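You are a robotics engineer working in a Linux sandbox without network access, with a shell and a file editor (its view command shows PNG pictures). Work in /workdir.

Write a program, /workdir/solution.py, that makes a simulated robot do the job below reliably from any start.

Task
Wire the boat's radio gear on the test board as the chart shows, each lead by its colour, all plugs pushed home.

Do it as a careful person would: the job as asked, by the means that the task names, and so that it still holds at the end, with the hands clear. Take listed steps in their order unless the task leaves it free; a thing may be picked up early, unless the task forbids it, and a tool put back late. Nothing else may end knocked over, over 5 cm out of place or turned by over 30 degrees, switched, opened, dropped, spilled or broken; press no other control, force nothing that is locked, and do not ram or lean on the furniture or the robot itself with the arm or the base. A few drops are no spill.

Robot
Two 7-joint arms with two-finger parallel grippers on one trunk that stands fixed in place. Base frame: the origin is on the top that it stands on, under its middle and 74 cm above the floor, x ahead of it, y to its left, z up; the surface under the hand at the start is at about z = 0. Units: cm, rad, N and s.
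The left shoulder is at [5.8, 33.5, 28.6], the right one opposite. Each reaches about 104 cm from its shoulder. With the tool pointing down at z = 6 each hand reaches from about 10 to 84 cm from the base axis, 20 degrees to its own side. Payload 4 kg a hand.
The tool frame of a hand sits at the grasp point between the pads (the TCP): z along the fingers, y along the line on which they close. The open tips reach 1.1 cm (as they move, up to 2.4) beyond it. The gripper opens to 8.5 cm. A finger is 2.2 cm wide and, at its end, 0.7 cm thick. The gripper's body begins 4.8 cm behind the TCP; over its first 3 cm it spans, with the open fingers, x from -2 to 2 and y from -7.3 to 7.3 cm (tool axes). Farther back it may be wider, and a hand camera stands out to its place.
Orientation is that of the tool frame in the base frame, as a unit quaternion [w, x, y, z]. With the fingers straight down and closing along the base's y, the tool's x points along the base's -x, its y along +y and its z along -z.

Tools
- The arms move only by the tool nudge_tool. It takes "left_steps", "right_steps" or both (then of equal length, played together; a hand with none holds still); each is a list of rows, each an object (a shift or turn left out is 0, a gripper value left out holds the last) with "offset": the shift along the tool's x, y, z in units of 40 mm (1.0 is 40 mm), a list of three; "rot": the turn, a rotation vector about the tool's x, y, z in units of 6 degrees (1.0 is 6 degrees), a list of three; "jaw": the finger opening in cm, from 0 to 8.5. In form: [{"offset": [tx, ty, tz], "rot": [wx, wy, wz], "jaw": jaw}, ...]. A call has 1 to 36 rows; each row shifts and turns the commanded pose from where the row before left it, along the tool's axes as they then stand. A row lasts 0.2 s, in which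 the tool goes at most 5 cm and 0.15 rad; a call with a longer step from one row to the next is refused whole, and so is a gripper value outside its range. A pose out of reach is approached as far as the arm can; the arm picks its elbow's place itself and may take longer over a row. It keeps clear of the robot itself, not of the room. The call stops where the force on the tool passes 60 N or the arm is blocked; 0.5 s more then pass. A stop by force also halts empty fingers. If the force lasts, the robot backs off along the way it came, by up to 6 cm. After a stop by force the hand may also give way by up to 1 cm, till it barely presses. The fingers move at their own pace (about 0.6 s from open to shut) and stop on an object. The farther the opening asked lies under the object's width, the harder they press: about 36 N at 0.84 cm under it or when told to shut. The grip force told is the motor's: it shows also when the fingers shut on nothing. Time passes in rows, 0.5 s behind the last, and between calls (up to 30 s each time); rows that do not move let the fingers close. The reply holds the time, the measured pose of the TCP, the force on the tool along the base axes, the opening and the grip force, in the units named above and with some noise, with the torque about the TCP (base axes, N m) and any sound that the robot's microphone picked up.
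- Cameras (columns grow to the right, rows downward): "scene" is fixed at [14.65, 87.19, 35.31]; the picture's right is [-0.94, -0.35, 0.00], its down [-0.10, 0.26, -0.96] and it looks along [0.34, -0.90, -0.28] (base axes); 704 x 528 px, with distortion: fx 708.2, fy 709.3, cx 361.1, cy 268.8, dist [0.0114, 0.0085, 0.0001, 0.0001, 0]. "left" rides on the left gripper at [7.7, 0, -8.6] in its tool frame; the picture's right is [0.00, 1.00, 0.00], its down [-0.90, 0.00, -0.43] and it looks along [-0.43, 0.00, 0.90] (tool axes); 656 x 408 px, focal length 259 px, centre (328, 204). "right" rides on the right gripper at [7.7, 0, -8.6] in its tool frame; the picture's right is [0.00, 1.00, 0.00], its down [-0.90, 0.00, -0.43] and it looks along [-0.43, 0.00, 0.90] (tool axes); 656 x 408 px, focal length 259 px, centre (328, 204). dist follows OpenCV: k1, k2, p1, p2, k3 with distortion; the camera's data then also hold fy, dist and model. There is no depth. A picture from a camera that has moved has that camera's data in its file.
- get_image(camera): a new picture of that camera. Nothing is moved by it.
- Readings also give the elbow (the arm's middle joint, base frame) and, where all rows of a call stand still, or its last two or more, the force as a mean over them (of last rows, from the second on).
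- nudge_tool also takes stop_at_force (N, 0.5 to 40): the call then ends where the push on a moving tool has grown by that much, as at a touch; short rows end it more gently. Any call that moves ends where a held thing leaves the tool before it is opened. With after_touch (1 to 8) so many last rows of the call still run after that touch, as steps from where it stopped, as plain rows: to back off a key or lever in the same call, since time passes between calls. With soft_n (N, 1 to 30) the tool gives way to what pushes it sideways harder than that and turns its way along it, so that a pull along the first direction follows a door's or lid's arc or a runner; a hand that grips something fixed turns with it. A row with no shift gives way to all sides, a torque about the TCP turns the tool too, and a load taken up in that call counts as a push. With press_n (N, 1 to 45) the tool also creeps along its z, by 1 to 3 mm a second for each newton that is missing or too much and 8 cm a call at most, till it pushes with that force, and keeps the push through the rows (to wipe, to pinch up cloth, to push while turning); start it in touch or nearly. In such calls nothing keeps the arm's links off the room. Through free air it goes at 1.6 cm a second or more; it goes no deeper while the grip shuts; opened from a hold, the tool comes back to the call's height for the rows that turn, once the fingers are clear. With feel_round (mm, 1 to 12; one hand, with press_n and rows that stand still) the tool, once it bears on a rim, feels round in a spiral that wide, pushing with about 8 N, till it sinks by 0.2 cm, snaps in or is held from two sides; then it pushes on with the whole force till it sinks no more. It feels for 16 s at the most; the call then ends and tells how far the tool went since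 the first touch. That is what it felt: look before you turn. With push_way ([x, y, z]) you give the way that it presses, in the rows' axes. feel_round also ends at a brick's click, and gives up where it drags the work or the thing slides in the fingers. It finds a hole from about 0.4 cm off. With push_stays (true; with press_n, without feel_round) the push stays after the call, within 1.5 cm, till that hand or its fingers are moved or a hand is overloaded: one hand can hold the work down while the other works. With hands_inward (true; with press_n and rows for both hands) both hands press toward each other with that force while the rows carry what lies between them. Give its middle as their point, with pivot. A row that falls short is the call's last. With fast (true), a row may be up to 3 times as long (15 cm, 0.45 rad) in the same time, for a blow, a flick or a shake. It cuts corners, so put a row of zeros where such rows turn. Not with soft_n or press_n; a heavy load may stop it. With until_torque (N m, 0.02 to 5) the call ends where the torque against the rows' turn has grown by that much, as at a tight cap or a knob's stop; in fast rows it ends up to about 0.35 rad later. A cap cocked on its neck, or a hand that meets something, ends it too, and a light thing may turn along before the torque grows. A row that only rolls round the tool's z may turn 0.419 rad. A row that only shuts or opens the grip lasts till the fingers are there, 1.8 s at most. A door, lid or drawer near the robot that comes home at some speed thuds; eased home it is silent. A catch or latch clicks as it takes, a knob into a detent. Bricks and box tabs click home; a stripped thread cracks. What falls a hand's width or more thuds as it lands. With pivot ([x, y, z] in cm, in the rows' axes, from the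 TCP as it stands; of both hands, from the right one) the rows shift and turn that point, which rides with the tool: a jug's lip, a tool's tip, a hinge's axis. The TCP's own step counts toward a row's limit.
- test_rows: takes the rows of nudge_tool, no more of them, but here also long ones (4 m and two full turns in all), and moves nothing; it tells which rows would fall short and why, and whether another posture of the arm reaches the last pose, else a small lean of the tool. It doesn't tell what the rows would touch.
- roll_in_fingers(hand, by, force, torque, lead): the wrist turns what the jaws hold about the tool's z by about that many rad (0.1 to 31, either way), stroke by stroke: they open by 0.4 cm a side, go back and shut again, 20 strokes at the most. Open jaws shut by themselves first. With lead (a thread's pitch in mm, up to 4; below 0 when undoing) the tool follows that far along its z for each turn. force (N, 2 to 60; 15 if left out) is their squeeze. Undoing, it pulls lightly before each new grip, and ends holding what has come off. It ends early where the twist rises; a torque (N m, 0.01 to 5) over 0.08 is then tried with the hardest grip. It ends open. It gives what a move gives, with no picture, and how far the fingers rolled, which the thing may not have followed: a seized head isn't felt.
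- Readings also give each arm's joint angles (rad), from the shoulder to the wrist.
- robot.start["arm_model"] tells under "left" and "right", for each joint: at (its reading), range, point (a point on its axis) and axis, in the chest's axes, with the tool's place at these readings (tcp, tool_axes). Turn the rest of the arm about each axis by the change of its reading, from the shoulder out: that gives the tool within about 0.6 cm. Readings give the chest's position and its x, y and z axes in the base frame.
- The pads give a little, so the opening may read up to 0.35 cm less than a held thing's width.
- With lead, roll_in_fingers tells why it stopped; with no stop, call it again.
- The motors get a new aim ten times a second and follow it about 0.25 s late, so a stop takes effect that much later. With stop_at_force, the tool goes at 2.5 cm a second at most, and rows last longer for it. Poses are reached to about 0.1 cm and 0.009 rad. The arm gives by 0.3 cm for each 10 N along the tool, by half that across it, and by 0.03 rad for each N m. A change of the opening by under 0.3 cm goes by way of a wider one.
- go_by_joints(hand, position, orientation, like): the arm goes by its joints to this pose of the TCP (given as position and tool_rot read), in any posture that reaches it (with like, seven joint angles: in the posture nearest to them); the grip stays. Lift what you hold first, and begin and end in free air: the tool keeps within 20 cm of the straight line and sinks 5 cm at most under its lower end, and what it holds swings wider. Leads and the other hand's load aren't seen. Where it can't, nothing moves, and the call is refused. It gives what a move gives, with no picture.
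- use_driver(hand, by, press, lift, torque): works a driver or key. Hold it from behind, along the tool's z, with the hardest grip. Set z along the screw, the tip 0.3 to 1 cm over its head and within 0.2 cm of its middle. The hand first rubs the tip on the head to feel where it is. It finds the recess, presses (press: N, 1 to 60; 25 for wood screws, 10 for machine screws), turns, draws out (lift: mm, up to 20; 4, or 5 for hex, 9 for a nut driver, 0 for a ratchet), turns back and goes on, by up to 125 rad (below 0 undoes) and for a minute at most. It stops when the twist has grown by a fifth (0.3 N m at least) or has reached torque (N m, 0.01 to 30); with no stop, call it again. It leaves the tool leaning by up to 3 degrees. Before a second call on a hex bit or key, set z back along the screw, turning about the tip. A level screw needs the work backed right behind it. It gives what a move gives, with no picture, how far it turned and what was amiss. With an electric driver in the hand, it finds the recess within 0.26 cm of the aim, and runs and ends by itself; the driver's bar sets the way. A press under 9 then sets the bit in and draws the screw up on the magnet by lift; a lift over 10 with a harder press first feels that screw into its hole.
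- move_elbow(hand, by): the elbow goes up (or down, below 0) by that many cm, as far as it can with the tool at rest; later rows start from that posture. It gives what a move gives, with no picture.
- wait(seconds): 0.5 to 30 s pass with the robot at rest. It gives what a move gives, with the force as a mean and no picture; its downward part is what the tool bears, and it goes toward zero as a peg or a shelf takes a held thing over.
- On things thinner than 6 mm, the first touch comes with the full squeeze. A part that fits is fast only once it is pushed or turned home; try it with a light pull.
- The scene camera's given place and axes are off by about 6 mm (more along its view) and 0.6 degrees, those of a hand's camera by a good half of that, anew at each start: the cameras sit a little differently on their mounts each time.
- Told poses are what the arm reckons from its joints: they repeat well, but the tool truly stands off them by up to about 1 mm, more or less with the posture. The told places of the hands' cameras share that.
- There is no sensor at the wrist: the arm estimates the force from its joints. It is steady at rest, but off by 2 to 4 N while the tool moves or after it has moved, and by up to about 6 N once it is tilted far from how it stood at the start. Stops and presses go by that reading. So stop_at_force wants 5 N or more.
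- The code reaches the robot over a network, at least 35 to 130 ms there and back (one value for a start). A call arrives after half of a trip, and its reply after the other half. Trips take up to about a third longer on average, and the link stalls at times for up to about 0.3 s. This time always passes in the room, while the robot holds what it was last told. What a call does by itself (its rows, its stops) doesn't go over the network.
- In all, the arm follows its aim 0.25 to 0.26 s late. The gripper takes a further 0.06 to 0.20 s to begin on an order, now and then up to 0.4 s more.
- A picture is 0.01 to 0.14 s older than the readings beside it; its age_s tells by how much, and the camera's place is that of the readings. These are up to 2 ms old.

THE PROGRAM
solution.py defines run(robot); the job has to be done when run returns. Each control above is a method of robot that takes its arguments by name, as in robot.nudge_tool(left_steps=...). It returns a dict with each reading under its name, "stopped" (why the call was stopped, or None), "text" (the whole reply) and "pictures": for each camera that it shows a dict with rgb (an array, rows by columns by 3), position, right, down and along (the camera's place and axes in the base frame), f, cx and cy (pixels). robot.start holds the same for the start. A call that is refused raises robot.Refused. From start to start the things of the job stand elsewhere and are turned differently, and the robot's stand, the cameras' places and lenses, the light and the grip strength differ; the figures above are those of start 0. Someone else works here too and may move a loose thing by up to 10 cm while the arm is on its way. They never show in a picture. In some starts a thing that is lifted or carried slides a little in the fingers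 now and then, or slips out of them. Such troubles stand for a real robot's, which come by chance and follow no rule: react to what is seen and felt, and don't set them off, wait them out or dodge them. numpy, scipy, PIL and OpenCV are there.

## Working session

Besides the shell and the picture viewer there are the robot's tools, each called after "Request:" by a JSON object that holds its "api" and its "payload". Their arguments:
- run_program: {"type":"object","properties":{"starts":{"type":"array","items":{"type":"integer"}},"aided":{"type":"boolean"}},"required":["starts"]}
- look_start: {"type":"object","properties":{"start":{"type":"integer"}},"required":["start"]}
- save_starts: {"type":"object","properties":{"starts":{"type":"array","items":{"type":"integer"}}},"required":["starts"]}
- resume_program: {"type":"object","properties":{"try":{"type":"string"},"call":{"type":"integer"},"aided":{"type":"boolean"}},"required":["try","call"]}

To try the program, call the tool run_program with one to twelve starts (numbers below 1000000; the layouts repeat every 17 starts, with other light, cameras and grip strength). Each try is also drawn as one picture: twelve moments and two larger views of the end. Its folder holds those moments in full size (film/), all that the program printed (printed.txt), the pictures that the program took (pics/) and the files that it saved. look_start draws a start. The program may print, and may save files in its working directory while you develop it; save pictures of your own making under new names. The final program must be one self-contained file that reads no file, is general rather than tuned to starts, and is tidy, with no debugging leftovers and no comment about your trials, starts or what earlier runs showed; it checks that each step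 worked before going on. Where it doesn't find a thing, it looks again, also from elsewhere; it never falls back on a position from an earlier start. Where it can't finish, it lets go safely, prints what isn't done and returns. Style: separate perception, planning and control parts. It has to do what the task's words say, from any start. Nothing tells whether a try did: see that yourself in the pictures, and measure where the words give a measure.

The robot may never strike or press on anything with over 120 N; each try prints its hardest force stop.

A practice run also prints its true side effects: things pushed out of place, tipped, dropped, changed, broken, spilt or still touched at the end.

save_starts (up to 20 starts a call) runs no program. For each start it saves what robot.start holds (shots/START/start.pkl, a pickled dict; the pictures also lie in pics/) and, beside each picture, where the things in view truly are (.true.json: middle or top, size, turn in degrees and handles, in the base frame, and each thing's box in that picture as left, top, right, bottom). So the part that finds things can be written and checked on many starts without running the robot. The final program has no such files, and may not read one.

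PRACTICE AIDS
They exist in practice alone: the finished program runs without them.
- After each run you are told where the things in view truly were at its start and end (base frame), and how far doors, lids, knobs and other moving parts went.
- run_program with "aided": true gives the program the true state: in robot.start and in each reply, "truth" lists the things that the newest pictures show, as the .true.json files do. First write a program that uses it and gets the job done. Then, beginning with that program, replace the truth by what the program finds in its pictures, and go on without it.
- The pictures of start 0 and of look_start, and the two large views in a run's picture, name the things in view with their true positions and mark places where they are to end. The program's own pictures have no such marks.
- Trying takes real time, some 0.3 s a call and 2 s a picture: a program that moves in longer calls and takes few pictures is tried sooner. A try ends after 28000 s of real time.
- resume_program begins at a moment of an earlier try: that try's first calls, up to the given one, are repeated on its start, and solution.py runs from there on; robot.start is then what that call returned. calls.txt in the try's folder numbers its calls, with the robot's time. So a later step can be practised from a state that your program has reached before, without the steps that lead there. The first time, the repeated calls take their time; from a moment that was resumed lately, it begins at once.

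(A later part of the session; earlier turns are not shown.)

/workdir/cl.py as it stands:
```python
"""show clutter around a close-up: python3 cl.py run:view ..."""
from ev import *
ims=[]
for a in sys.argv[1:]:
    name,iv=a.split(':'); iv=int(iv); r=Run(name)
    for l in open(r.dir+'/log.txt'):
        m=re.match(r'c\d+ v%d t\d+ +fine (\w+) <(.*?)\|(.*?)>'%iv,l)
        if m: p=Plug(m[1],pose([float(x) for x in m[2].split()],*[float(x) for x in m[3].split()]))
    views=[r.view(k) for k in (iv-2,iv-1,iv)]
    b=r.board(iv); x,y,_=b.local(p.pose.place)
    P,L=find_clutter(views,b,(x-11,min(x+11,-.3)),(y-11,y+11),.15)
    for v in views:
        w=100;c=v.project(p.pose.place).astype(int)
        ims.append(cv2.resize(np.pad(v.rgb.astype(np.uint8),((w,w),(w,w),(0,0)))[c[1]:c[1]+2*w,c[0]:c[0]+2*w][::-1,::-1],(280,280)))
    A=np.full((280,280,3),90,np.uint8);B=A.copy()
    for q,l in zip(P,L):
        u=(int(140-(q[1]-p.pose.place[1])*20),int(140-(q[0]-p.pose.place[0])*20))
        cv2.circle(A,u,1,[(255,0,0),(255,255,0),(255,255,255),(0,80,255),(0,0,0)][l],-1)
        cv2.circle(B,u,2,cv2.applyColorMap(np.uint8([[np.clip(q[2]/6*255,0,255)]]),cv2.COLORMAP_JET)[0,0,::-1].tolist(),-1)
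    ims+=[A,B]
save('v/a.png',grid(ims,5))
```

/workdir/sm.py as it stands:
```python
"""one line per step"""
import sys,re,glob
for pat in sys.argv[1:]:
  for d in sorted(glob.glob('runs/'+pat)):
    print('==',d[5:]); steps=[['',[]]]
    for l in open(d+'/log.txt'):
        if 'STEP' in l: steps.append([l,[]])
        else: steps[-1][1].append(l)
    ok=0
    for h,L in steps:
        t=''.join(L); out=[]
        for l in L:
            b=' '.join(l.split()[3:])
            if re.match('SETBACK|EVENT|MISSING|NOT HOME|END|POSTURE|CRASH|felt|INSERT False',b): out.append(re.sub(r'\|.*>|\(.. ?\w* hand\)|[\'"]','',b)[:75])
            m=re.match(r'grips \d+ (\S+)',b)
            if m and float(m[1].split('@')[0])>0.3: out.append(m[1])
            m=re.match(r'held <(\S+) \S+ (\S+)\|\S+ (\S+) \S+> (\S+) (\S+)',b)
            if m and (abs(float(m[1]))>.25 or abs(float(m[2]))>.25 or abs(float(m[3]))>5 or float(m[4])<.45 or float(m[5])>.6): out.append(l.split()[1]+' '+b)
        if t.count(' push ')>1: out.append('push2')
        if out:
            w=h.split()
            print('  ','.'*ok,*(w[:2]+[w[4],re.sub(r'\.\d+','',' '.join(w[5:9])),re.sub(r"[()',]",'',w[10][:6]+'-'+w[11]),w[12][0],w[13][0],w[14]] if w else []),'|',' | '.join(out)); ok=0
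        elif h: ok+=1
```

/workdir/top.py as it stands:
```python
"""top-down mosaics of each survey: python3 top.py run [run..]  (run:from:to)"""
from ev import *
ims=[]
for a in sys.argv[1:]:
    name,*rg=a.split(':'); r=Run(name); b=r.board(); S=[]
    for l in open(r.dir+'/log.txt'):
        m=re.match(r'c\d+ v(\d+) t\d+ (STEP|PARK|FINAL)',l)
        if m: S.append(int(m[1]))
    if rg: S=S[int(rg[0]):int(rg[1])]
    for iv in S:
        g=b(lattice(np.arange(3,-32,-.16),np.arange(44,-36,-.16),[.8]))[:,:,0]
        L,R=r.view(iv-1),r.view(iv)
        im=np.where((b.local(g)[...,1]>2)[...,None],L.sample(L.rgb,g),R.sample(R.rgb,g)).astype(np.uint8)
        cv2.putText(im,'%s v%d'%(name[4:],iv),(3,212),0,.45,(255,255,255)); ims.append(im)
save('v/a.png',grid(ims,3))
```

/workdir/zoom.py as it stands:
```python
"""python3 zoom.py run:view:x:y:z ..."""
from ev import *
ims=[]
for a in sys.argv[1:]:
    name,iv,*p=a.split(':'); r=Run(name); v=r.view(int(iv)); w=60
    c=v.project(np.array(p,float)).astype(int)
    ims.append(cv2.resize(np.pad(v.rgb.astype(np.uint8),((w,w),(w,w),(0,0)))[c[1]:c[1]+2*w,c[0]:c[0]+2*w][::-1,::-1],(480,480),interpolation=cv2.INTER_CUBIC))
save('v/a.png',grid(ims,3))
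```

Request:
{"api": "run_program", "payload": {"starts": [17018,34055,51127,68026,85063,102122,119024,136166,153027,170119,187065,204122]}}

```text
start 17018: the program ran to its end; ended at 530 s after 294 calls; force stops 0; side effects: none; picture: runs/018_start17018/film.png
truly, at the start (base frame, cm): red lead middle [28.2, 14.7, 0.3]; red plug middle [38.6, 16.8, 0.7], turned -104.0 degrees; red plug middle [36.4, 8.0, 0.7], turned -104.0 degrees; yellow lead middle [27.6, 26.8, 0.3]; yellow plug middle [36.4, 32.6, 0.7], turned -82.0 degrees; yellow plug middle [37.7, 23.7, 0.7], turned -82.0 degrees; white lead middle [26.9, -2.7, 0.3]; white plug middle [36.9, 3.3, 0.7], turned -90.0 degrees; white plug middle [36.9, -8.7, 0.7], turned -90.0 degrees; blue lead middle [23.0, -20.9, 0.3]; blue plug middle [32.7, -16.0, 0.7], turned -88.0 degrees; blue plug middle [33.1, -25.0, 0.7], turned -88.0 degrees; wiring chart middle [64.0, 0.0, 13.3], turned -91.0 degrees
truly, at the end (base frame, cm): red lead middle [33.7, 21.0, 1.5]; red plug middle [43.2, 25.0, 3.0], turned -90.0 degrees; red plug middle [43.2, 17.0, 3.0], turned -90.0 degrees; yellow lead middle [33.9, 7.8, 1.5]; yellow plug middle [43.2, 13.5, 3.0], turned -90.0 degrees; yellow plug middle [43.2, 2.0, 3.0], turned -91.0 degrees; white lead middle [34.2, 0.5, 1.4]; white plug middle [43.4, 10.0, 3.0], turned -90.0 degrees; white plug middle [43.4, -9.0, 3.0], turned -89.0 degrees; blue lead middle [34.0, -12.7, 1.6]; blue plug middle [43.4, -5.7, 3.0], turned -90.0 degrees; blue plug middle [43.4, -19.8, 3.0], turned -90.0 degrees; wiring chart middle [64.0, 0.0, 13.3], turned -91.0 degrees; lantern glazing middle [38.0, -42.5, 2.0], turned -90.0 degrees

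start 34055: the program ran to its end; ended at 474 s after 274 calls; force stops 0; side effects: none; picture: runs/018_start34055/film.png
truly, at the start (base frame, cm): red lead middle [27.0, 16.0, 0.3]; red plug middle [37.5, 17.1, 0.7], turned -109.0 degrees; red plug middle [34.6, 8.6, 0.7], turned -109.0 degrees; yellow lead middle [30.8, 27.6, 0.3]; yellow plug middle [40.4, 31.8, 0.7], turned -92.0 degrees; yellow plug middle [40.2, 22.8, 0.7], turned -92.0 degrees; white lead middle [28.3, -4.0, 0.3]; white plug middle [36.8, 4.0, 0.7], turned -78.0 degrees; white plug middle [39.4, -7.7, 0.7], turned -78.0 degrees; blue lead middle [26.4, -24.0, 0.3]; blue plug middle [34.1, -16.5, 0.7], turned -70.0 degrees; blue plug middle [37.2, -24.9, 0.7], turned -70.0 degrees; wiring chart middle [63.3, 9.6, 13.3], turned -90.0 degrees
truly, at the end (base frame, cm): red lead middle [33.7, 21.0, 1.5]; red plug middle [43.2, 25.0, 3.0], turned -90.0 degrees; red plug middle [43.2, 17.0, 3.0], turned -90.0 degrees; yellow lead middle [33.9, 7.7, 1.5]; yellow plug middle [43.2, 13.5, 3.0], turned -90.0 degrees; yellow plug middle [43.2, 2.0, 3.0], turned -90.0 degrees; white lead middle [34.2, 0.5, 1.4]; white plug middle [43.4, 10.0, 3.0], turned -90.0 degrees; white plug middle [43.4, -9.0, 3.0], turned -90.0 degrees; blue lead middle [34.0, -12.7, 1.6]; blue plug middle [43.4, -5.7, 3.0], turned -90.0 degrees; blue plug middle [43.4, -19.8, 3.0], turned -90.0 degrees; wiring chart middle [63.3, 9.6, 13.3], turned -90.0 degrees; lantern glazing middle [38.0, -42.5, 2.0], turned -90.0 degrees

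start 51127: the program ran to its end; ended at 486 s after 274 calls; force stops 0; side effects: none; picture: runs/018_start51127/film.png
truly, at the start (base frame, cm): red lead middle [25.9, 13.4, 0.3]; red plug middle [34.9, 18.9, 0.7], turned -84.0 degrees; red plug middle [35.9, 9.9, 0.7], turned -84.0 degrees; yellow lead middle [29.7, 28.3, 0.3]; yellow plug middle [38.3, 34.4, 0.7], turned -80.0 degrees; yellow plug middle [39.9, 25.6, 0.7], turned -80.0 degrees; white lead middle [18.7, -1.5, 0.3]; white plug middle [27.8, 5.8, 0.7], turned -82.0 degrees; white plug middle [29.4, -6.1, 0.7], turned -82.0 degrees; blue lead middle [22.5, -19.7, 0.3]; blue plug middle [29.3, -11.3, 0.7], turned -63.0 degrees; blue plug middle [33.4, -19.3, 0.7], turned -63.0 degrees; wiring chart middle [63.5, 5.1, 13.3], turned -92.0 degrees
truly, at the end (base frame, cm): red lead middle [33.7, 21.0, 1.5]; red plug middle [43.2, 25.0, 3.0], turned -90.0 degrees; red plug middle [43.2, 17.0, 3.0], turned -90.0 degrees; yellow lead middle [33.8, 7.8, 1.6]; yellow plug middle [43.1, 13.5, 3.1], turned -90.0 degrees; yellow plug middle [43.2, 2.0, 3.0], turned -90.0 degrees; white lead middle [34.2, 0.5, 1.4]; white plug middle [43.4, 10.0, 3.0], turned -90.0 degrees; white plug middle [43.4, -9.0, 3.0], turned -90.0 degrees; blue lead middle [34.0, -12.7, 1.6]; blue plug middle [43.4, -5.7, 3.0], turned -90.0 degrees; blue plug middle [43.4, -19.8, 3.0], turned -90.0 degrees; wiring chart middle [63.5, 5.1, 13.3], turned -92.0 degrees; lantern glazing middle [38.0, -42.5, 2.0], turned -90.0 degrees

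start 68026: the program ran to its end; ended at 507 s after 280 calls; force stops 0; side effects: none; picture: runs/018_start68026/film.png
truly, at the start (base frame, cm): red lead middle [23.6, -1.5, 0.6]; red plug middle [27.7, 8.7, 0.7], turned -46.0 degrees; red plug middle [33.4, 1.7, 0.7], turned -45.0 degrees; yellow lead middle [22.9, 20.9, 0.3]; yellow plug middle [31.9, 26.4, 0.7], turned -84.0 degrees; yellow plug middle [32.9, 17.5, 0.7], turned -84.0 degrees; white lead middle [21.8, -7.6, 0.3]; white plug middle [33.5, -8.6, 0.7], turned -125.0 degrees; white plug middle [26.4, -18.3, 0.7], turned -126.0 degrees; blue lead middle [20.3, -33.0, 0.3]; blue plug middle [29.9, -28.1, 0.7], turned -87.0 degrees; blue plug middle [30.3, -37.1, 0.7], turned -87.0 degrees; wiring chart middle [59.4, -0.8, 13.3], turned -91.0 degrees; lantern glazing middle [33.0, -52.5, 2.0], turned -90.0 degrees; wide tower ring middle [23.0, -52.0, 1.6], turned -90.0 degrees; chimney pot middle [41.0, -55.5, 0.9], turned -90.0 degrees
truly, at the end (base frame, cm): red lead middle [28.7, 11.0, 1.5]; red plug middle [38.2, 15.0, 3.0], turned -90.0 degrees; red plug middle [38.2, 7.0, 3.0], turned -90.0 degrees; yellow lead middle [28.8, -2.2, 1.5]; yellow plug middle [38.2, 3.5, 3.0], turned -90.0 degrees; yellow plug middle [38.1, -8.0, 3.0], turned -90.0 degrees; white lead middle [29.2, -9.6, 1.4]; white plug middle [38.4, 0.0, 3.0], turned -89.0 degrees; white plug middle [38.4, -19.0, 3.0], turned -89.0 degrees; blue lead middle [29.0, -22.7, 1.6]; blue plug middle [38.4, -15.7, 3.0], turned -90.0 degrees; blue plug middle [38.4, -29.8, 3.0], turned -90.0 degrees; wiring chart middle [59.4, -0.8, 13.3], turned -91.0 degrees; lantern glazing middle [33.0, -52.5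, 2.0], turned -90.0 degrees

start 85063: the program ran to its end; ended at 521 s after 277 calls; force stops 0; side effects: none; picture: runs/018_start85063/film.png
truly, at the start (base frame, cm): red lead middle [24.6, 2.2, 0.3]; red plug middle [34.1, 6.9, 0.7], turned -89.0 degrees; red plug middle [34.3, -2.1, 0.7], turned -89.0 degrees; yellow lead middle [29.2, 17.5, 0.3]; yellow plug middle [38.5, 22.5, 0.7], turned -87.0 degrees; yellow plug middle [39.0, 13.5, 0.7], turned -87.0 degrees; white lead middle [24.9, -16.7, 0.3]; white plug middle [31.2, -6.8, 0.7], turned -64.0 degrees; white plug middle [36.5, -17.6, 0.7], turned -64.0 degrees; blue lead middle [27.2, -27.5, 0.3]; blue plug middle [38.0, -27.1, 0.7], turned -112.0 degrees; blue plug middle [34.6, -35.4, 0.7], turned -112.0 degrees; wiring chart middle [64.5, -3.7, 13.3], turned -89.0 degrees; lantern glazing middle [38.0, -52.5, 2.0], turned -90.0 degrees; chimney pot middle [46.0, -55.5, 0.9], turned -90.0 degrees; finial middle [46.5, -62.5, 1.1], turned -90.0 degrees
truly, at the end (base frame, cm): red lead middle [33.7, 11.1, 1.5]; red plug middle [43.2, 15.0, 3.0], turned -90.0 degrees; red plug middle [43.2, 7.0, 3.0], turned -90.0 degrees; yellow lead middle [33.9, -2.2, 1.6]; yellow plug middle [43.2, 3.5, 3.0], turned -90.0 degrees; yellow plug middle [43.2, -8.0, 3.0], turned -90.0 degrees; white lead middle [34.2, -9.5, 1.4]; white plug middle [43.4, 0.0, 3.0], turned -90.0 degrees; white plug middle [43.4, -19.0, 3.0], turned -90.0 degrees; blue lead middle [34.0, -22.6, 1.6]; blue plug middle [43.4, -15.7, 3.0], turned -90.0 degrees; blue plug middle [43.4, -29.8, 3.0], turned -90.0 degrees; wiring chart middle [64.5, -3.7, 13.3], turned -89.0 degrees; lantern glazing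 middle [38.0, -52.5, 2.0], turned -90.0 degrees

start 102122: the program ran to its end; ended at 486 s after 260 calls; force stops 0; side effects: none; picture: runs/018_start102122/film.png
truly, at the start (base frame, cm): red lead middle [29.0, 29.5, 0.3]; red plug middle [39.5, 33.0, 0.7], turned -95.0 degrees; red plug middle [37.3, 22.2, 0.7], turned -106.0 degrees; yellow lead middle [28.3, 34.4, 0.4]; yellow plug middle [37.2, 38.6, 0.7], turned -92.0 degrees; yellow plug middle [38.6, 31.4, 0.7], turned -85.0 degrees; white lead middle [28.1, 5.7, 0.3]; white plug middle [39.7, 7.1, 0.7], turned -114.0 degrees; white plug middle [34.8, -3.9, 0.7], turned -114.0 degrees; blue lead middle [21.2, -16.3, 0.3]; blue plug middle [30.7, -11.1, 0.7], turned -86.0 degrees; blue plug middle [31.3, -20.1, 0.7], turned -86.0 degrees; wiring chart middle [63.2, 13.2, 13.3], turned -90.0 degrees
truly, at the end (base frame, cm): red lead middle [33.7, 25.9, 1.6]; red plug middle [43.2, 30.0, 3.0], turned -90.0 degrees; red plug middle [43.2, 22.0, 3.0], turned -90.0 degrees; yellow lead middle [33.9, 12.7, 1.5]; yellow plug middle [43.2, 18.5, 3.0], turned -90.0 degrees; yellow plug middle [43.2, 7.0, 3.0], turned -90.0 degrees; white lead middle [34.2, 5.5, 1.4]; white plug middle [43.4, 15.0, 3.0], turned -90.0 degrees; white plug middle [43.4, -4.0, 3.0], turned -90.0 degrees; blue lead middle [34.0, -7.7, 1.5]; blue plug middle [43.4, -0.7, 3.0], turned -90.0 degrees; blue plug middle [43.4, -14.8, 3.0], turned -90.0 degrees; wiring chart middle [63.2, 13.2, 13.3], turned -90.0 degrees; lantern glazing middle [38.0, -37.5, 2.0], turned -90.0 degrees

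start 119024: the program ran to its end; ended at 514 s after 280 calls; force stops 0; side effects: none; picture: runs/018_start119024/film.png
truly, at the start (base frame, cm): red lead middle [28.0, 12.7, 0.3]; red plug middle [36.8, 15.9, 0.7], turned -87.0 degrees; red plug middle [37.3, 6.9, 0.7], turned -87.0 degrees; yellow lead middle [20.2, 20.7, 0.4]; yellow plug middle [30.2, 24.2, 0.7], turned -96.0 degrees; yellow plug middle [29.3, 15.2, 0.7], turned -96.0 degrees; white lead middle [24.2, 1.2, 0.3]; white plug middle [35.9, 1.8, 0.7], turned -118.0 degrees; white plug middle [30.3, -8.8, 0.7], turned -118.0 degrees; blue lead middle [28.1, -22.0, 0.3]; blue plug middle [37.6, -16.8, 0.7], turned -86.0 degrees; blue plug middle [38.3, -25.8, 0.7], turned -86.0 degrees; wiring chart middle [64.8, 10.7, 13.3], turned -89.0 degrees
truly, at the end (base frame, cm): red lead middle [34.3, 22.7, 1.5]; red plug middle [43.2, 25.0, 3.0], turned -90.0 degrees; red plug middle [43.2, 17.0, 3.0], turned -90.0 degrees; yellow lead middle [33.9, 7.8, 1.5]; yellow plug middle [43.2, 13.5, 3.0], turned -90.0 degrees; yellow plug middle [43.2, 2.0, 3.0], turned -90.0 degrees; white lead middle [34.2, 0.5, 1.4]; white plug middle [43.4, 10.0, 3.0], turned -89.0 degrees; white plug middle [43.4, -9.0, 3.0], turned -89.0 degrees; blue lead middle [34.0, -12.7, 1.5]; blue plug middle [43.4, -5.7, 3.0], turned -90.0 degrees; blue plug middle [43.4, -19.8, 3.0], turned -90.0 degrees; wiring chart middle [64.8, 10.7, 13.3], turned -89.0 degrees; lantern glazing middle [38.0, -42.5, 2.0], turned -90.0 degrees

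start 136166: the program ran to its end; ended at 491 s after 274 calls; force stops 0; side effects: none; picture: runs/018_start136166/film.png
truly, at the start (base frame, cm): red lead middle [28.0, 1.8, 0.3]; red plug middle [37.0, 7.5, 0.7], turned -83.0 degrees; red plug middle [38.1, -1.4, 0.7], turned -83.0 degrees; yellow lead middle [28.4, 21.9, 0.3]; yellow plug middle [38.9, 22.9, 0.7], turned -110.0 degrees; yellow plug middle [35.9, 14.4, 0.7], turned -110.0 degrees; white lead middle [17.2, -5.0, 0.3]; white plug middle [27.2, 1.1, 0.7], turned -89.0 degrees; white plug middle [27.3, -10.9, 0.7], turned -89.0 degrees; blue lead middle [22.7, -22.8, 0.3]; blue plug middle [30.3, -15.2, 0.7], turned -69.0 degrees; blue plug middle [33.5, -23.6, 0.7], turned -69.0 degrees; wiring chart middle [63.9, -4.0, 13.3], turned -90.0 degrees; lantern glazing middle [38.0, -52.5, 2.0], turned -90.0 degrees; chimney pot middle [46.0, -55.5, 0.9], turned -90.0 degrees; wide tower ring middle [28.0, -52.0, 1.6], turned -90.0 degrees
truly, at the end (base frame, cm): red lead middle [33.7, 10.9, 1.5]; red plug middle [43.2, 15.0, 3.0], turned -90.0 degrees; red plug middle [43.2, 7.0, 3.0], turned -90.0 degrees; yellow lead middle [33.9, -2.2, 1.5]; yellow plug middle [43.2, 3.5, 3.0], turned -90.0 degrees; yellow plug middle [43.2, -8.0, 3.0], turned -90.0 degrees; white lead middle [34.2, -9.5, 1.5]; white plug middle [43.4, 0.0, 3.0], turned -90.0 degrees; white plug middle [43.4, -19.0, 3.0], turned -90.0 degrees; blue lead middle [34.0, -22.7, 1.5]; blue plug middle [43.4, -15.7, 3.0], turned -90.0 degrees; blue plug middle [43.4, -29.8, 3.0], turned -90.0 degrees; wiring chart middle [63.9, -4.0, 13.3], turned -90.0 degrees; lantern glazing middle [38.0, -52.5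, 2.0], turned -90.0 degrees

start 153027: the program ran to its end; ended at 548 s after 312 calls; force stops 0; side effects: none; picture: runs/018_start153027/film.png
truly, at the start (base frame, cm): red lead middle [26.7, 12.4, 0.3]; red plug middle [36.9, 15.2, 0.7], turned -100.0 degrees; red plug middle [35.4, 6.3, 0.7], turned -100.0 degrees; yellow lead middle [29.0, 27.3, 0.3]; yellow plug middle [39.3, 29.7, 0.7], turned -102.0 degrees; yellow plug middle [37.5, 20.9, 0.7], turned -102.0 degrees; white lead middle [26.6, -8.1, 0.3]; white plug middle [34.7, 0.4, 0.7], turned -75.0 degrees; white plug middle [37.8, -11.2, 0.7], turned -75.0 degrees; blue lead middle [19.8, -14.4, 0.4]; blue plug middle [29.2, -9.0, 0.7], turned -84.0 degrees; blue plug middle [30.0, -18.0, 0.7], turned -84.0 degrees; wiring chart middle [64.6, -0.3, 13.3], turned -90.0 degrees
truly, at the end (base frame, cm): red lead middle [33.7, 16.1, 1.5]; red plug middle [43.2, 20.0, 3.0], turned -90.0 degrees; red plug middle [43.2, 12.0, 3.0], turned -90.0 degrees; yellow lead middle [33.8, 2.8, 1.5]; yellow plug middle [43.2, 8.5, 3.0], turned -89.0 degrees; yellow plug middle [43.2, -3.0, 3.0], turned -90.0 degrees; white lead middle [34.2, -4.5, 1.4]; white plug middle [43.4, 5.0, 3.0], turned -90.0 degrees; white plug middle [43.4, -14.0, 3.0], turned -90.0 degrees; blue lead middle [34.0, -17.6, 1.5]; blue plug middle [43.4, -10.7, 3.0], turned -90.0 degrees; blue plug middle [43.4, -24.8, 3.0], turned -90.0 degrees; wiring chart middle [64.6, -0.3, 13.3], turned -90.0 degrees; lantern glazing middle [38.0, -47.5, 2.0], turned -90.0 degrees

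start 170119: the program ran to its end; ended at 607 s after 336 calls; force stops 0; side effects: none; picture: runs/018_start170119/film.png
truly, at the start (base frame, cm): red lead middle [29.0, 14.0, 0.3]; red plug middle [38.3, 19.2, 0.7], turned -86.0 degrees; red plug middle [38.9, 10.2, 0.7], turned -86.0 degrees; yellow lead middle [25.7, 31.0, 0.3]; yellow plug middle [35.9, 33.9, 0.7], turned -99.0 degrees; yellow plug middle [34.4, 25.0, 0.7], turned -99.0 degrees; white lead middle [22.5, -4.8, 0.4]; white plug middle [31.5, 3.1, 0.7], turned -78.0 degrees; white plug middle [33.2, -8.5, 0.7], turned -75.0 degrees; blue lead middle [23.6, -12.7, 0.4]; blue plug middle [34.1, -14.6, 0.7], turned -123.0 degrees; blue plug middle [29.5, -21.7, 0.7], turned -123.0 degrees; wiring chart middle [63.7, 17.3, 13.3], turned -91.0 degrees
truly, at the end (base frame, cm): red lead middle [33.7, 21.1, 1.5]; red plug middle [43.2, 25.0, 3.0], turned -90.0 degrees; red plug middle [43.2, 17.0, 3.0], turned -90.0 degrees; yellow lead middle [33.9, 7.8, 1.5]; yellow plug middle [43.2, 13.5, 3.0], turned -90.0 degrees; yellow plug middle [43.2, 2.0, 3.0], turned -90.0 degrees; white lead middle [34.2, 0.5, 1.4]; white plug middle [43.4, 10.0, 3.0], turned -90.0 degrees; white plug middle [43.4, -9.0, 3.0], turned -89.0 degrees; blue lead middle [34.0, -12.6, 1.5]; blue plug middle [43.4, -5.7, 3.0], turned -90.0 degrees; blue plug middle [43.4, -19.8, 3.0], turned -90.0 degrees; wiring chart middle [63.7, 17.3, 13.3], turned -91.0 degrees; lantern glazing middle [38.0, -42.5, 2.0], turned -90.0 degrees

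start 187065: the program ran to its end; ended at 631 s after 365 calls; force stops 0; side effects: none; picture: runs/018_start187065/film.png
truly, at the start (base frame, cm): red lead middle [27.9, 18.4, 0.4]; red plug middle [38.5, 17.7, 0.7], turned -118.0 degrees; red plug middle [34.1, 9.8, 0.7], turned -119.0 degrees; yellow lead middle [28.6, 25.2, 0.4]; yellow plug middle [35.1, 33.5, 0.7], turned -62.0 degrees; yellow plug middle [39.3, 25.5, 0.7], turned -64.0 degrees; white lead middle [26.3, -2.3, 0.3]; white plug middle [36.7, 3.1, 0.7], turned -93.0 degrees; white plug middle [35.9, -8.9, 0.7], turned -93.0 degrees; blue lead middle [27.5, -17.8, 0.3]; blue plug middle [36.9, -12.5, 0.7], turned -85.0 degrees; blue plug middle [37.6, -21.4, 0.7], turned -85.0 degrees; wiring chart middle [64.0, 0.2, 13.3], turned -90.0 degrees; lantern glazing middle [38.0, -42.5, 2.0], turned -90.0 degrees
truly, at the end (base frame, cm): red lead middle [33.7, 20.9, 1.5]; red plug middle [43.2, 25.0, 3.0], turned -90.0 degrees; red plug middle [43.2, 17.0, 3.0], turned -90.0 degrees; yellow lead middle [33.8, 7.8, 1.7]; yellow plug middle [43.1, 13.5, 3.1], turned -90.0 degrees; yellow plug middle [43.2, 2.0, 3.0], turned -90.0 degrees; white lead middle [34.2, 0.5, 1.4]; white plug middle [43.4, 10.0, 3.0], turned -90.0 degrees; white plug middle [43.4, -9.0, 3.0], turned -90.0 degrees; blue lead middle [34.0, -12.7, 1.5]; blue plug middle [43.4, -5.7, 3.0], turned -90.0 degrees; blue plug middle [43.4, -19.8, 3.0], turned -90.0 degrees; wiring chart middle [64.0, 0.2, 13.3], turned -90.0 degrees; lantern glazing middle [38.0, -42.5, 2.0], turned -90.0 degrees
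The yellow lead needs another look: stopped in row 11 (left hand): the force on the tool changed by as much as was asked; the commanded pose now lies on the row's line, as far along as the tool got.
The yellow lead needs another look: stopped in row 11 (left hand): the force on the tool changed by as much as was asked; the commanded pose now lies on the row's line, as far along as the tool got.

start 204122: the program ran to its end; ended at 478 s after 260 calls; force stops 0; side effects: none; picture: runs/018_start204122/film.png
truly, at the start (base frame, cm): red lead middle [29.0, 29.5, 0.3]; red plug middle [39.5, 33.1, 0.7], turned -95.0 degrees; red plug middle [37.3, 22.2, 0.7], turned -106.0 degrees; yellow lead middle [28.3, 34.4, 0.4]; yellow plug middle [37.1, 38.6, 0.7], turned -92.0 degrees; yellow plug middle [38.6, 31.4, 0.7], turned -85.0 degrees; white lead middle [28.1, 5.7, 0.3]; white plug middle [39.7, 7.1, 0.7], turned -114.0 degrees; white plug middle [34.8, -3.9, 0.7], turned -114.0 degrees; blue lead middle [21.2, -16.3, 0.3]; blue plug middle [30.7, -11.1, 0.7], turned -86.0 degrees; blue plug middle [31.3, -20.1, 0.7], turned -86.0 degrees; wiring chart middle [63.2, 13.3, 13.3], turned -90.0 degrees; lantern glazing middle [38.0, -37.5, 2.0], turned -90.0 degrees; chimney pot middle [46.0, -40.5, 0.9], turned -90.0 degrees; wide tower ring middle [28.0, -37.0, 1.6], turned -90.0 degrees
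truly, at the end (base frame, cm): red lead middle [33.7, 26.0, 1.5]; red plug middle [43.2, 30.0, 3.0], turned -90.0 degrees; red plug middle [43.2, 22.0, 3.0], turned -90.0 degrees; yellow lead middle [33.8, 12.7, 1.5]; yellow plug middle [43.2, 18.5, 3.0], turned -90.0 degrees; yellow plug middle [43.2, 7.0, 3.0], turned -90.0 degrees; white lead middle [34.2, 5.5, 1.4]; white plug middle [43.4, 15.0, 3.0], turned -90.0 degrees; white plug middle [43.4, -4.0, 3.0], turned -90.0 degrees; blue lead middle [34.0, -7.6, 1.5]; blue plug middle [43.4, -0.7, 3.0], turned -90.0 degrees; blue plug middle [43.4, -14.8, 3.0], turned -90.0 degrees; wiring chart middle [63.2, 13.3, 13.3], turned -90.0 degrees; lantern glazing middle [38.0, -37.5, 2.0], turned -90.0 degrees
```

```bash
cd /workdir && python3 sm.py '018*' | grep -v "END real" | cut -c1-230; for s in 51127 187065; do grep -A12 "STEP yellow.*'CONTROLLER', 'MOTOR'" runs/018_start$s/log.txt | grep -vE "survey|close" | tail -11 | cut -c1-170; done; grep -A12 "STEP yellow.*'CONTROLLER', 'MOTOR'" runs/017_start330/log.txt | grep -vE "survey|close" | cut -c1-170; grep -h -B1 "push 20" runs/018*/log.txt | cut -c1-120; python3 top.py 018_start187065:0:12
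```

```text
== 018_start102122
   .... c139 v42 yellow <38 31 0|8 -3 MOTO-IN l F 0 | 1.34@-2.7/1.4/z2.5/r0.0
== 018_start119024
   . c67 v24 yellow <29 15 0|-7 1 PARK-21/19 r F 0 | 1.10@-0.8/2.2/z2.5/r0.0
== 018_start136166
   ....... c195 v57 white <30 8 0|72 0 CONT-SIGNAL l F 0 | 0.74@0.1/1.9/z2.5/r0.0
== 018_start153027
   ..... c141 v43 white <37 -10 0|-16 0 RECE-CH2 r F 0 | v47 held <0.09 0.07 0.04|0.6 5.2 -0.2> 0.95 0.47
== 018_start170119
   .......... c257 v73 red <26 9 0|-73 -16 CONT-BATT r F 0 | 0.35@-0.8/2.2/z2.5/r0.0
== 018_start17018
   .. c80 v27 white <36 3 0|0 0 CONT-SIGNAL l F 0 | v31 held <0.04 -0.02 -0.02|-0.0 -0.3 0.1> 0.41 0.09
   .. c149 v45 red <27 12 0|-27 -6 PARK-25/19 r F 0 | 0.73@0.1/1.9/z2.5/r0.0
   . c191 v56 red <26 19 0|-2 5 BATT-OUT r F 12 | push2
== 018_start187065
   ......... c236 v68 yellow <33 26 0|66 -7 CONT-MOTOR l F 0 | SETBACK stopped in row 11 : the force on the tool changed by as much as was
    c250 v73 yellow <33 26 0|68 -7 CONT-MOTOR l F 0 | SETBACK stopped in row 11 : the force on the tool changed by as much as was
   . c283 v83 yellow <39 13 0|15 -0 CONT-MOTOR l F 0 | felt 1 <-0.04 0.05 0.15 | push2
== 018_start204122
    c47 v18 white <39 7 0|-23 -1 CONT-SIGNAL l F 0 | v22 held <0.18 0.11 0.12|0.2 5.4 -0.1> 0.79 0.49
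   ... c139 v42 yellow <38 31 0|9 -1 MOTO-IN l F 0 | 1.45@-4.3/1.4/z2.5/r0.0
== 018_start34055
   ....... c195 v57 red <26 9 1|-74 -23 CONT-BATT r F 0 | 0.65@-0.8/2.2/z2.6/r3.0
== 018_start51127
   ....... c195 v57 red <26 9 0|-74 -23 CONT-BATT r F 0 | 0.80@-0.8/2.2/z2.5/r0.0
== 018_start68026
   . c66 v23 white <33 -8 0|-35 -1 CONT-SIGNAL l F 0 | v27 held <0.17 0.03 0.12|0.0 5.3 -0.0> 0.75 0.48
   ... c154 v46 yellow <23 16 0|81 -8 CONT-MOTOR r F 0 | v50 held <-0.03 0.02 -0.00|0.0 5.3 -0.0> 0.96 0.49 | push2
== 018_start85063
   ....... c198 v58 red <26 -0 0|-72 -20 CONT-BATT r F 0 | 1.05@-0.8/2.2/z2.5/r0.0
c149 v45 t259 STEP yellow <32.29 27.19 0.88|52.7 -4.2 -0.8> ('CONTROLLER', 'MOTOR') left False 0
c156 v48 t271    fine yellow <32.32 27.27 0.66|52.9 0.6 5.2> 0.84 err
c156 v48 t271    grips 10 0.00@-0.3/2.2/z2.5/r0.0 0.14@0.1/2.2/z2.5/r0.0 0.00@-0.3/2.2/z2.5/r0.0
c163 v49 t288    front <0.36 0.00 -1.78|0.0 0.8 0.0> 1.40 world <40.58 13.44 2.97|-0.3 0.2 -0.1> err
c163 v49 t288    held <0.05 0.09 0.00|-0.1 -0.8 -0.1> 0.89 0.18
c163 v49 t288    seen yellow <40.61 13.53 2.97|-0.3 -0.2 -0.1> None err
c163 v49 t288    socket [1.32 0.00 -0.00]
c165 v49 t294    push 18 1 <0.08 0.02 0.07|-0.3 -0.5 0.2> [1.3, 4.2, -1.9]
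c165 v49 t294 INSERT True -0.08
c283 v83 t494 STEP yellow <39.75 13.77 0.88|15.4 -0.4 2.5> ('CONTROLLER', 'MOTOR') left False 0
c290 v86 t505    fine yellow <39.71 13.80 0.66|14.1 2.8 -6.6> 0.87 err
c290 v86 t505    grips 9 0.00@-0.3/2.2/z2.5/r0.0 0.14@0.1/2.2/z2.5/r0.0 0.00@-0.3/2.2/z2.5/r0.0
c297 v87 t516    front <0.26 0.00 -1.82|0.0 0.2 0.0> 1.40 world <40.36 13.49 2.80|0.1 -0.1 0.1> err
c297 v87 t516    held <0.08 -0.04 0.02|0.2 -2.9 -0.1> 0.93 0.26
c297 v87 t516    seen yellow <40.40 13.46 2.81|0.1 -1.6 0.1> None err
c297 v87 t516    socket [1.34 -0.02 0.00]
c299 v87 t521    push 18 0 <-0.81 0.05 0.09|-0.4 -0.5 0.0> [-1.9, 0.2, 2.7]
c301 v87 t529    felt 1 <-0.04 0.05 0.15|-0.2 -2.5 -0.4>
c302 v87 t532    push 20 1 <0.07 0.07 0.15|-0.4 -3.0 -0.5> [-1.5, -0.5, -2.1]
c302 v87 t532 INSERT True -0.07
c201 v59 t358 STEP yellow <25.34 22.74 0.87|90.9 -2.1 -2.3> ('CONTROLLER', 'MOTOR') right False 0
c208 v62 t371    fine yellow <25.29 22.81 0.77|93.2 5.6 0.9> 0.96 err
c208 v62 t371    grips 10 0.00@-0.3/2.2/z2.6/r0.0 0.14@0.1/2.2/z2.6/r0.0 0.00@-0.3/2.2/z2.6/r0.0
c215 v63 t389    front <0.33 -0.00 -1.85|0.0 0.1 0.0> 1.39 world <40.48 13.47 3.00|0.2 0.1 0.0> err
c215 v63 t389    held <0.06 -0.02 -0.00|0.1 -3.6 -0.0> 0.95 0.32
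c215 v63 t389    seen yellow <40.52 13.45 3.00|0.2 -2.2 0.0> None err
c215 v63 t389    socket [1.32 -0.00 -0.00]
c217 v63 t394    push 18 0 <-0.74 0.00 0.23|0.4 -0.7 -0.3> [-1.9, -3.1, 3.6]
c219 v63 t402    felt 1 <-0.12 -0.01 0.13|-0.2 0.7 0.5>
c219 v63 t402 INSERT True 0.13
c207 v60 t368    push 18 1 <-0.03 -0.04 0.02|0.1 -0.4 0.1> [-1.4, 1.2, -0.4]
c208 v60 t370    push 20 1 <-0.02 -0.03 0.02|0.2 -0.5 -0.2> [-1.3, 0.4, -0.2]
--
c301 v87 t529    felt 1 <-0.04 0.05 0.15|-0.2 -2.5 -0.4>
c302 v87 t532    push 20 1 <0.07 0.07 0.15|-0.4 -3.0 -0.5> [-1.5, -0.5, -2.1]
--
c170 v50 t312    push 18 1 <-0.04 0.04 0.08|0.2 -0.5 -0.0> [-1.6, 1.6, 1.2]
c171 v50 t315    push 20 1 <-0.03 0.03 0.09|0.4 -0.7 0.1> [-2.0, 0.8, 1.0]
```

View /workdir/v/a.png

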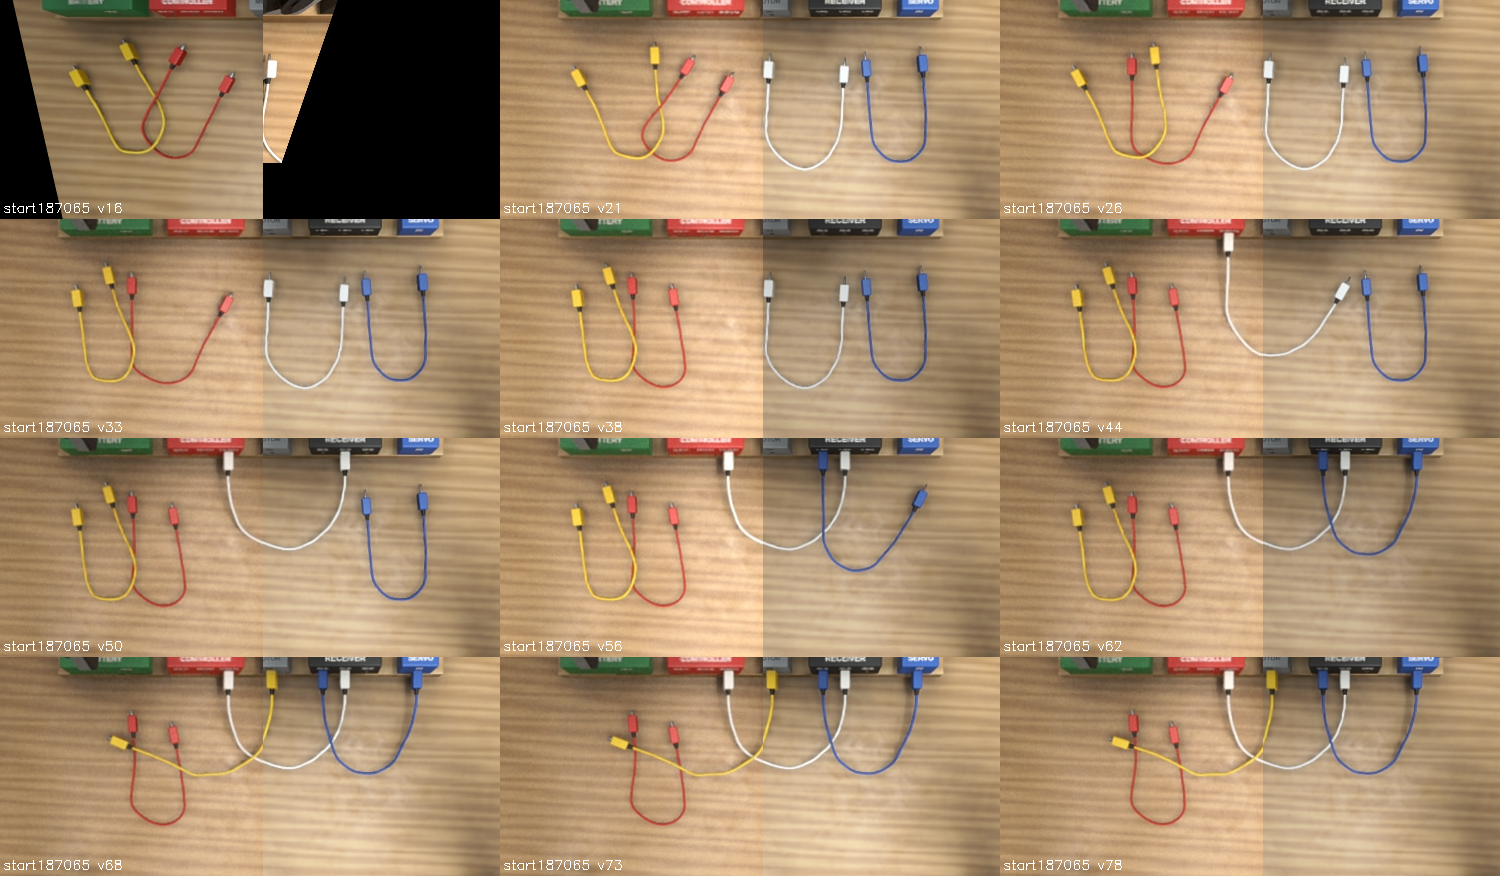

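```bash
cd /workdir && awk '/^c236 v68 .*STEP/,/^c283 v83/' runs/018_start187065/log.txt | grep -vE "survey|order" | cut -c1-190; grep -E "^(244|245|246|258|259|260|272|273|274) " runs/018_start187065/moves.txt | cut -c1-110; echo; for d in runs/01[4-8]*; do grep -B2 "SETBACK stopped" $d/log.txt | grep -E "fine|grips" | cut -c1-130 | sed "s|^|${d##*start} |"; done
```

```text
c236 v68 t403 STEP yellow <33.77 26.97 0.82|66.8 -7.7 -6.2> ('CONTROLLER', 'MOTOR') left False 0
c241 v70 t411    close yellow <33.73 26.88 0.56|67.2 -1.0 4.1> 2.58 err
c243 v71 t415    fine yellow <33.72 26.93 0.77|68.5 -2.6 5.4> 0.75 err
c243 v71 t415    grips 10 0.12@-0.3/2.2/z2.6/r0.0 0.17@0.1/2.2/z2.6/r0.0 0.12@-0.3/2.2/z2.6/r0.0
c246 v71 t422 SETBACK stopped in row 11 (left hand): the force on the tool changed by as much as was asked; the commanded pose now lies on the row's line, as far along as the tool got
c250 v73 t429 STEP yellow <33.72 26.87 0.85|68.1 -7.4 -5.4> ('CONTROLLER', 'MOTOR') left False 0
c255 v75 t437    close yellow <33.69 26.81 0.68|69.2 -2.4 5.4> 2.63 err
c257 v76 t440    fine yellow <33.68 26.86 0.86|70.3 -2.1 5.8> 0.76 err
c257 v76 t440    grips 10 0.12@-0.3/2.2/z2.7/r0.0 0.17@0.1/2.2/z2.7/r0.0 0.12@-0.3/2.2/z2.7/r0.0
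c260 v76 t447 SETBACK stopped in row 11 (left hand): the force on the tool changed by as much as was asked; the commanded pose now lies on the row's line, as far along as the tool got
c264 v78 t454 STEP yellow <33.74 26.69 0.91|70.9 -8.7 -6.0> ('CONTROLLER', 'MOTOR') left False 0
c269 v80 t463    close yellow <33.76 26.73 0.91|73.2 -5.7 3.1> 2.57 err
c271 v81 t466    fine yellow <33.73 26.72 0.93|73.1 -5.0 6.8> 0.79 err
c271 v81 t466    grips 10 0.04@-0.3/2.2/z2.7/r0.0 0.14@0.1/2.2/z2.7/r0.0 0.04@-0.3/2.2/z2.7/r0.0
c275 v81 t475 LAY <39.43 13.97 0.80|0.0 -0.0 0.0>
244 417.0 nudge l <33.69 26.82 7.91|68.6 -2.4 -0.0> F [-0.4, 0.1, -0.3] 2.23 0.1 J [-0.34 0.48 -0.67 2.32 0.55
245 420.1 nudge l <33.74 26.78 3.17|68.6 -2.4 -0.0> F [-0.1, 0.0, 1.2] 2.23 0.1 J [-0.16 0.59 -0.45 2.37 0.72 
246 422.1 nudge l <33.75 26.84 10.97|68.6 -2.4 -0.0> F [0.6, -0.3, -1.6] 2.23 0.0 J [-0.44 0.41 -0.78 2.28 0.4
258 442.8 nudge l <33.58 26.53 7.93|70.2 0.2 0.0> F [0.6, -0.1, -1.4] 2.17 0.0 J [-0.25 0.46 -0.61 2.33 0.58 0
259 445.8 nudge l <33.48 26.51 3.15|70.2 0.2 0.0> F [-0.3, 0.0, 1.2] 2.17 0.1 J [-0.06 0.58 -0.39 2.38 0.77 0.
260 447.9 nudge l <33.57 26.55 11.01|70.3 0.2 0.0> F [0.2, -1.2, -3.0] 2.17 0.1 J [-0.35 0.39 -0.73 2.29 0.46 
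272 468.6 nudge l <34.14 28.01 8.00|73.2 -5.0 0.0> F [0.4, -1.8, -0.1] 2.23 0.0 J [-0.41 0.48 -0.64 2.31 0.42 
273 471.4 nudge l <34.11 28.02 2.57|73.3 -5.0 0.0> F [0.8, -0.1, 0.0] 2.23 0.0 J [-0.23 0.61 -0.41 2.36 0.58 0
274 473.0 nudge l <34.10 28.02 2.66|73.2 -5.0 0.0> F [0.7, 0.1, -0.9] 1.4 37.9 J [-0.23 0.61 -0.41 2.36 0.57 0

303 c197 v59 t345    fine yellow <33.64 26.89 0.98|68.2 -4.1 6.6> 0.77 err
303 c197 v59 t345    grips 10 0.10@-0.3/2.2/z2.8/r0.0 0.15@0.1/2.2/z2.8/r0.0 0.10@-0.3/2.2/z2.8/r0.0
303 c211 v64 t371    fine yellow <33.66 26.90 0.92|68.9 -4.5 6.4> 0.82 err
303 c211 v64 t371    grips 10 0.04@-0.3/2.2/z2.7/r0.0 0.14@0.1/2.2/z2.7/r0.0 0.04@-0.3/2.2/z2.7/r0.0
326 c173 v54 t315    fine yellow <37.23 39.32 0.94|-32.7 6.7 3.3> 0.64 err
326 c173 v54 t315    grips 10 1.11@-0.8/1.9/z2.6/r2.1 1.19@-1.7/2.2/z2.6/r2.1 1.60@-0.3/2.2/z2.7/r2.1
187065 c243 v71 t415    fine yellow <33.72 26.93 0.77|68.5 -2.6 5.4> 0.75 err
187065 c243 v71 t415    grips 10 0.12@-0.3/2.2/z2.6/r0.0 0.17@0.1/2.2/z2.6/r0.0 0.12@-0.3/2.2/z2.6/r0.0
187065 c257 v76 t440    fine yellow <33.68 26.86 0.86|70.3 -2.1 5.8> 0.76 err
187065 c257 v76 t440    grips 10 0.12@-0.3/2.2/z2.7/r0.0 0.17@0.1/2.2/z2.7/r0.0 0.12@-0.3/2.2/z2.7/r0.0
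```

```bash
cd /workdir && python3 zoom.py 018_start187065:69:33.7:26.5:.8 018_start187065:70:33.7:26.5:.8 018_start187065:71:33.7:26.5:.8 && cp v/a.png v/b1.png && python3 cl.py 018_start187065:71 016_start303:59
```

```text
(no output)
```

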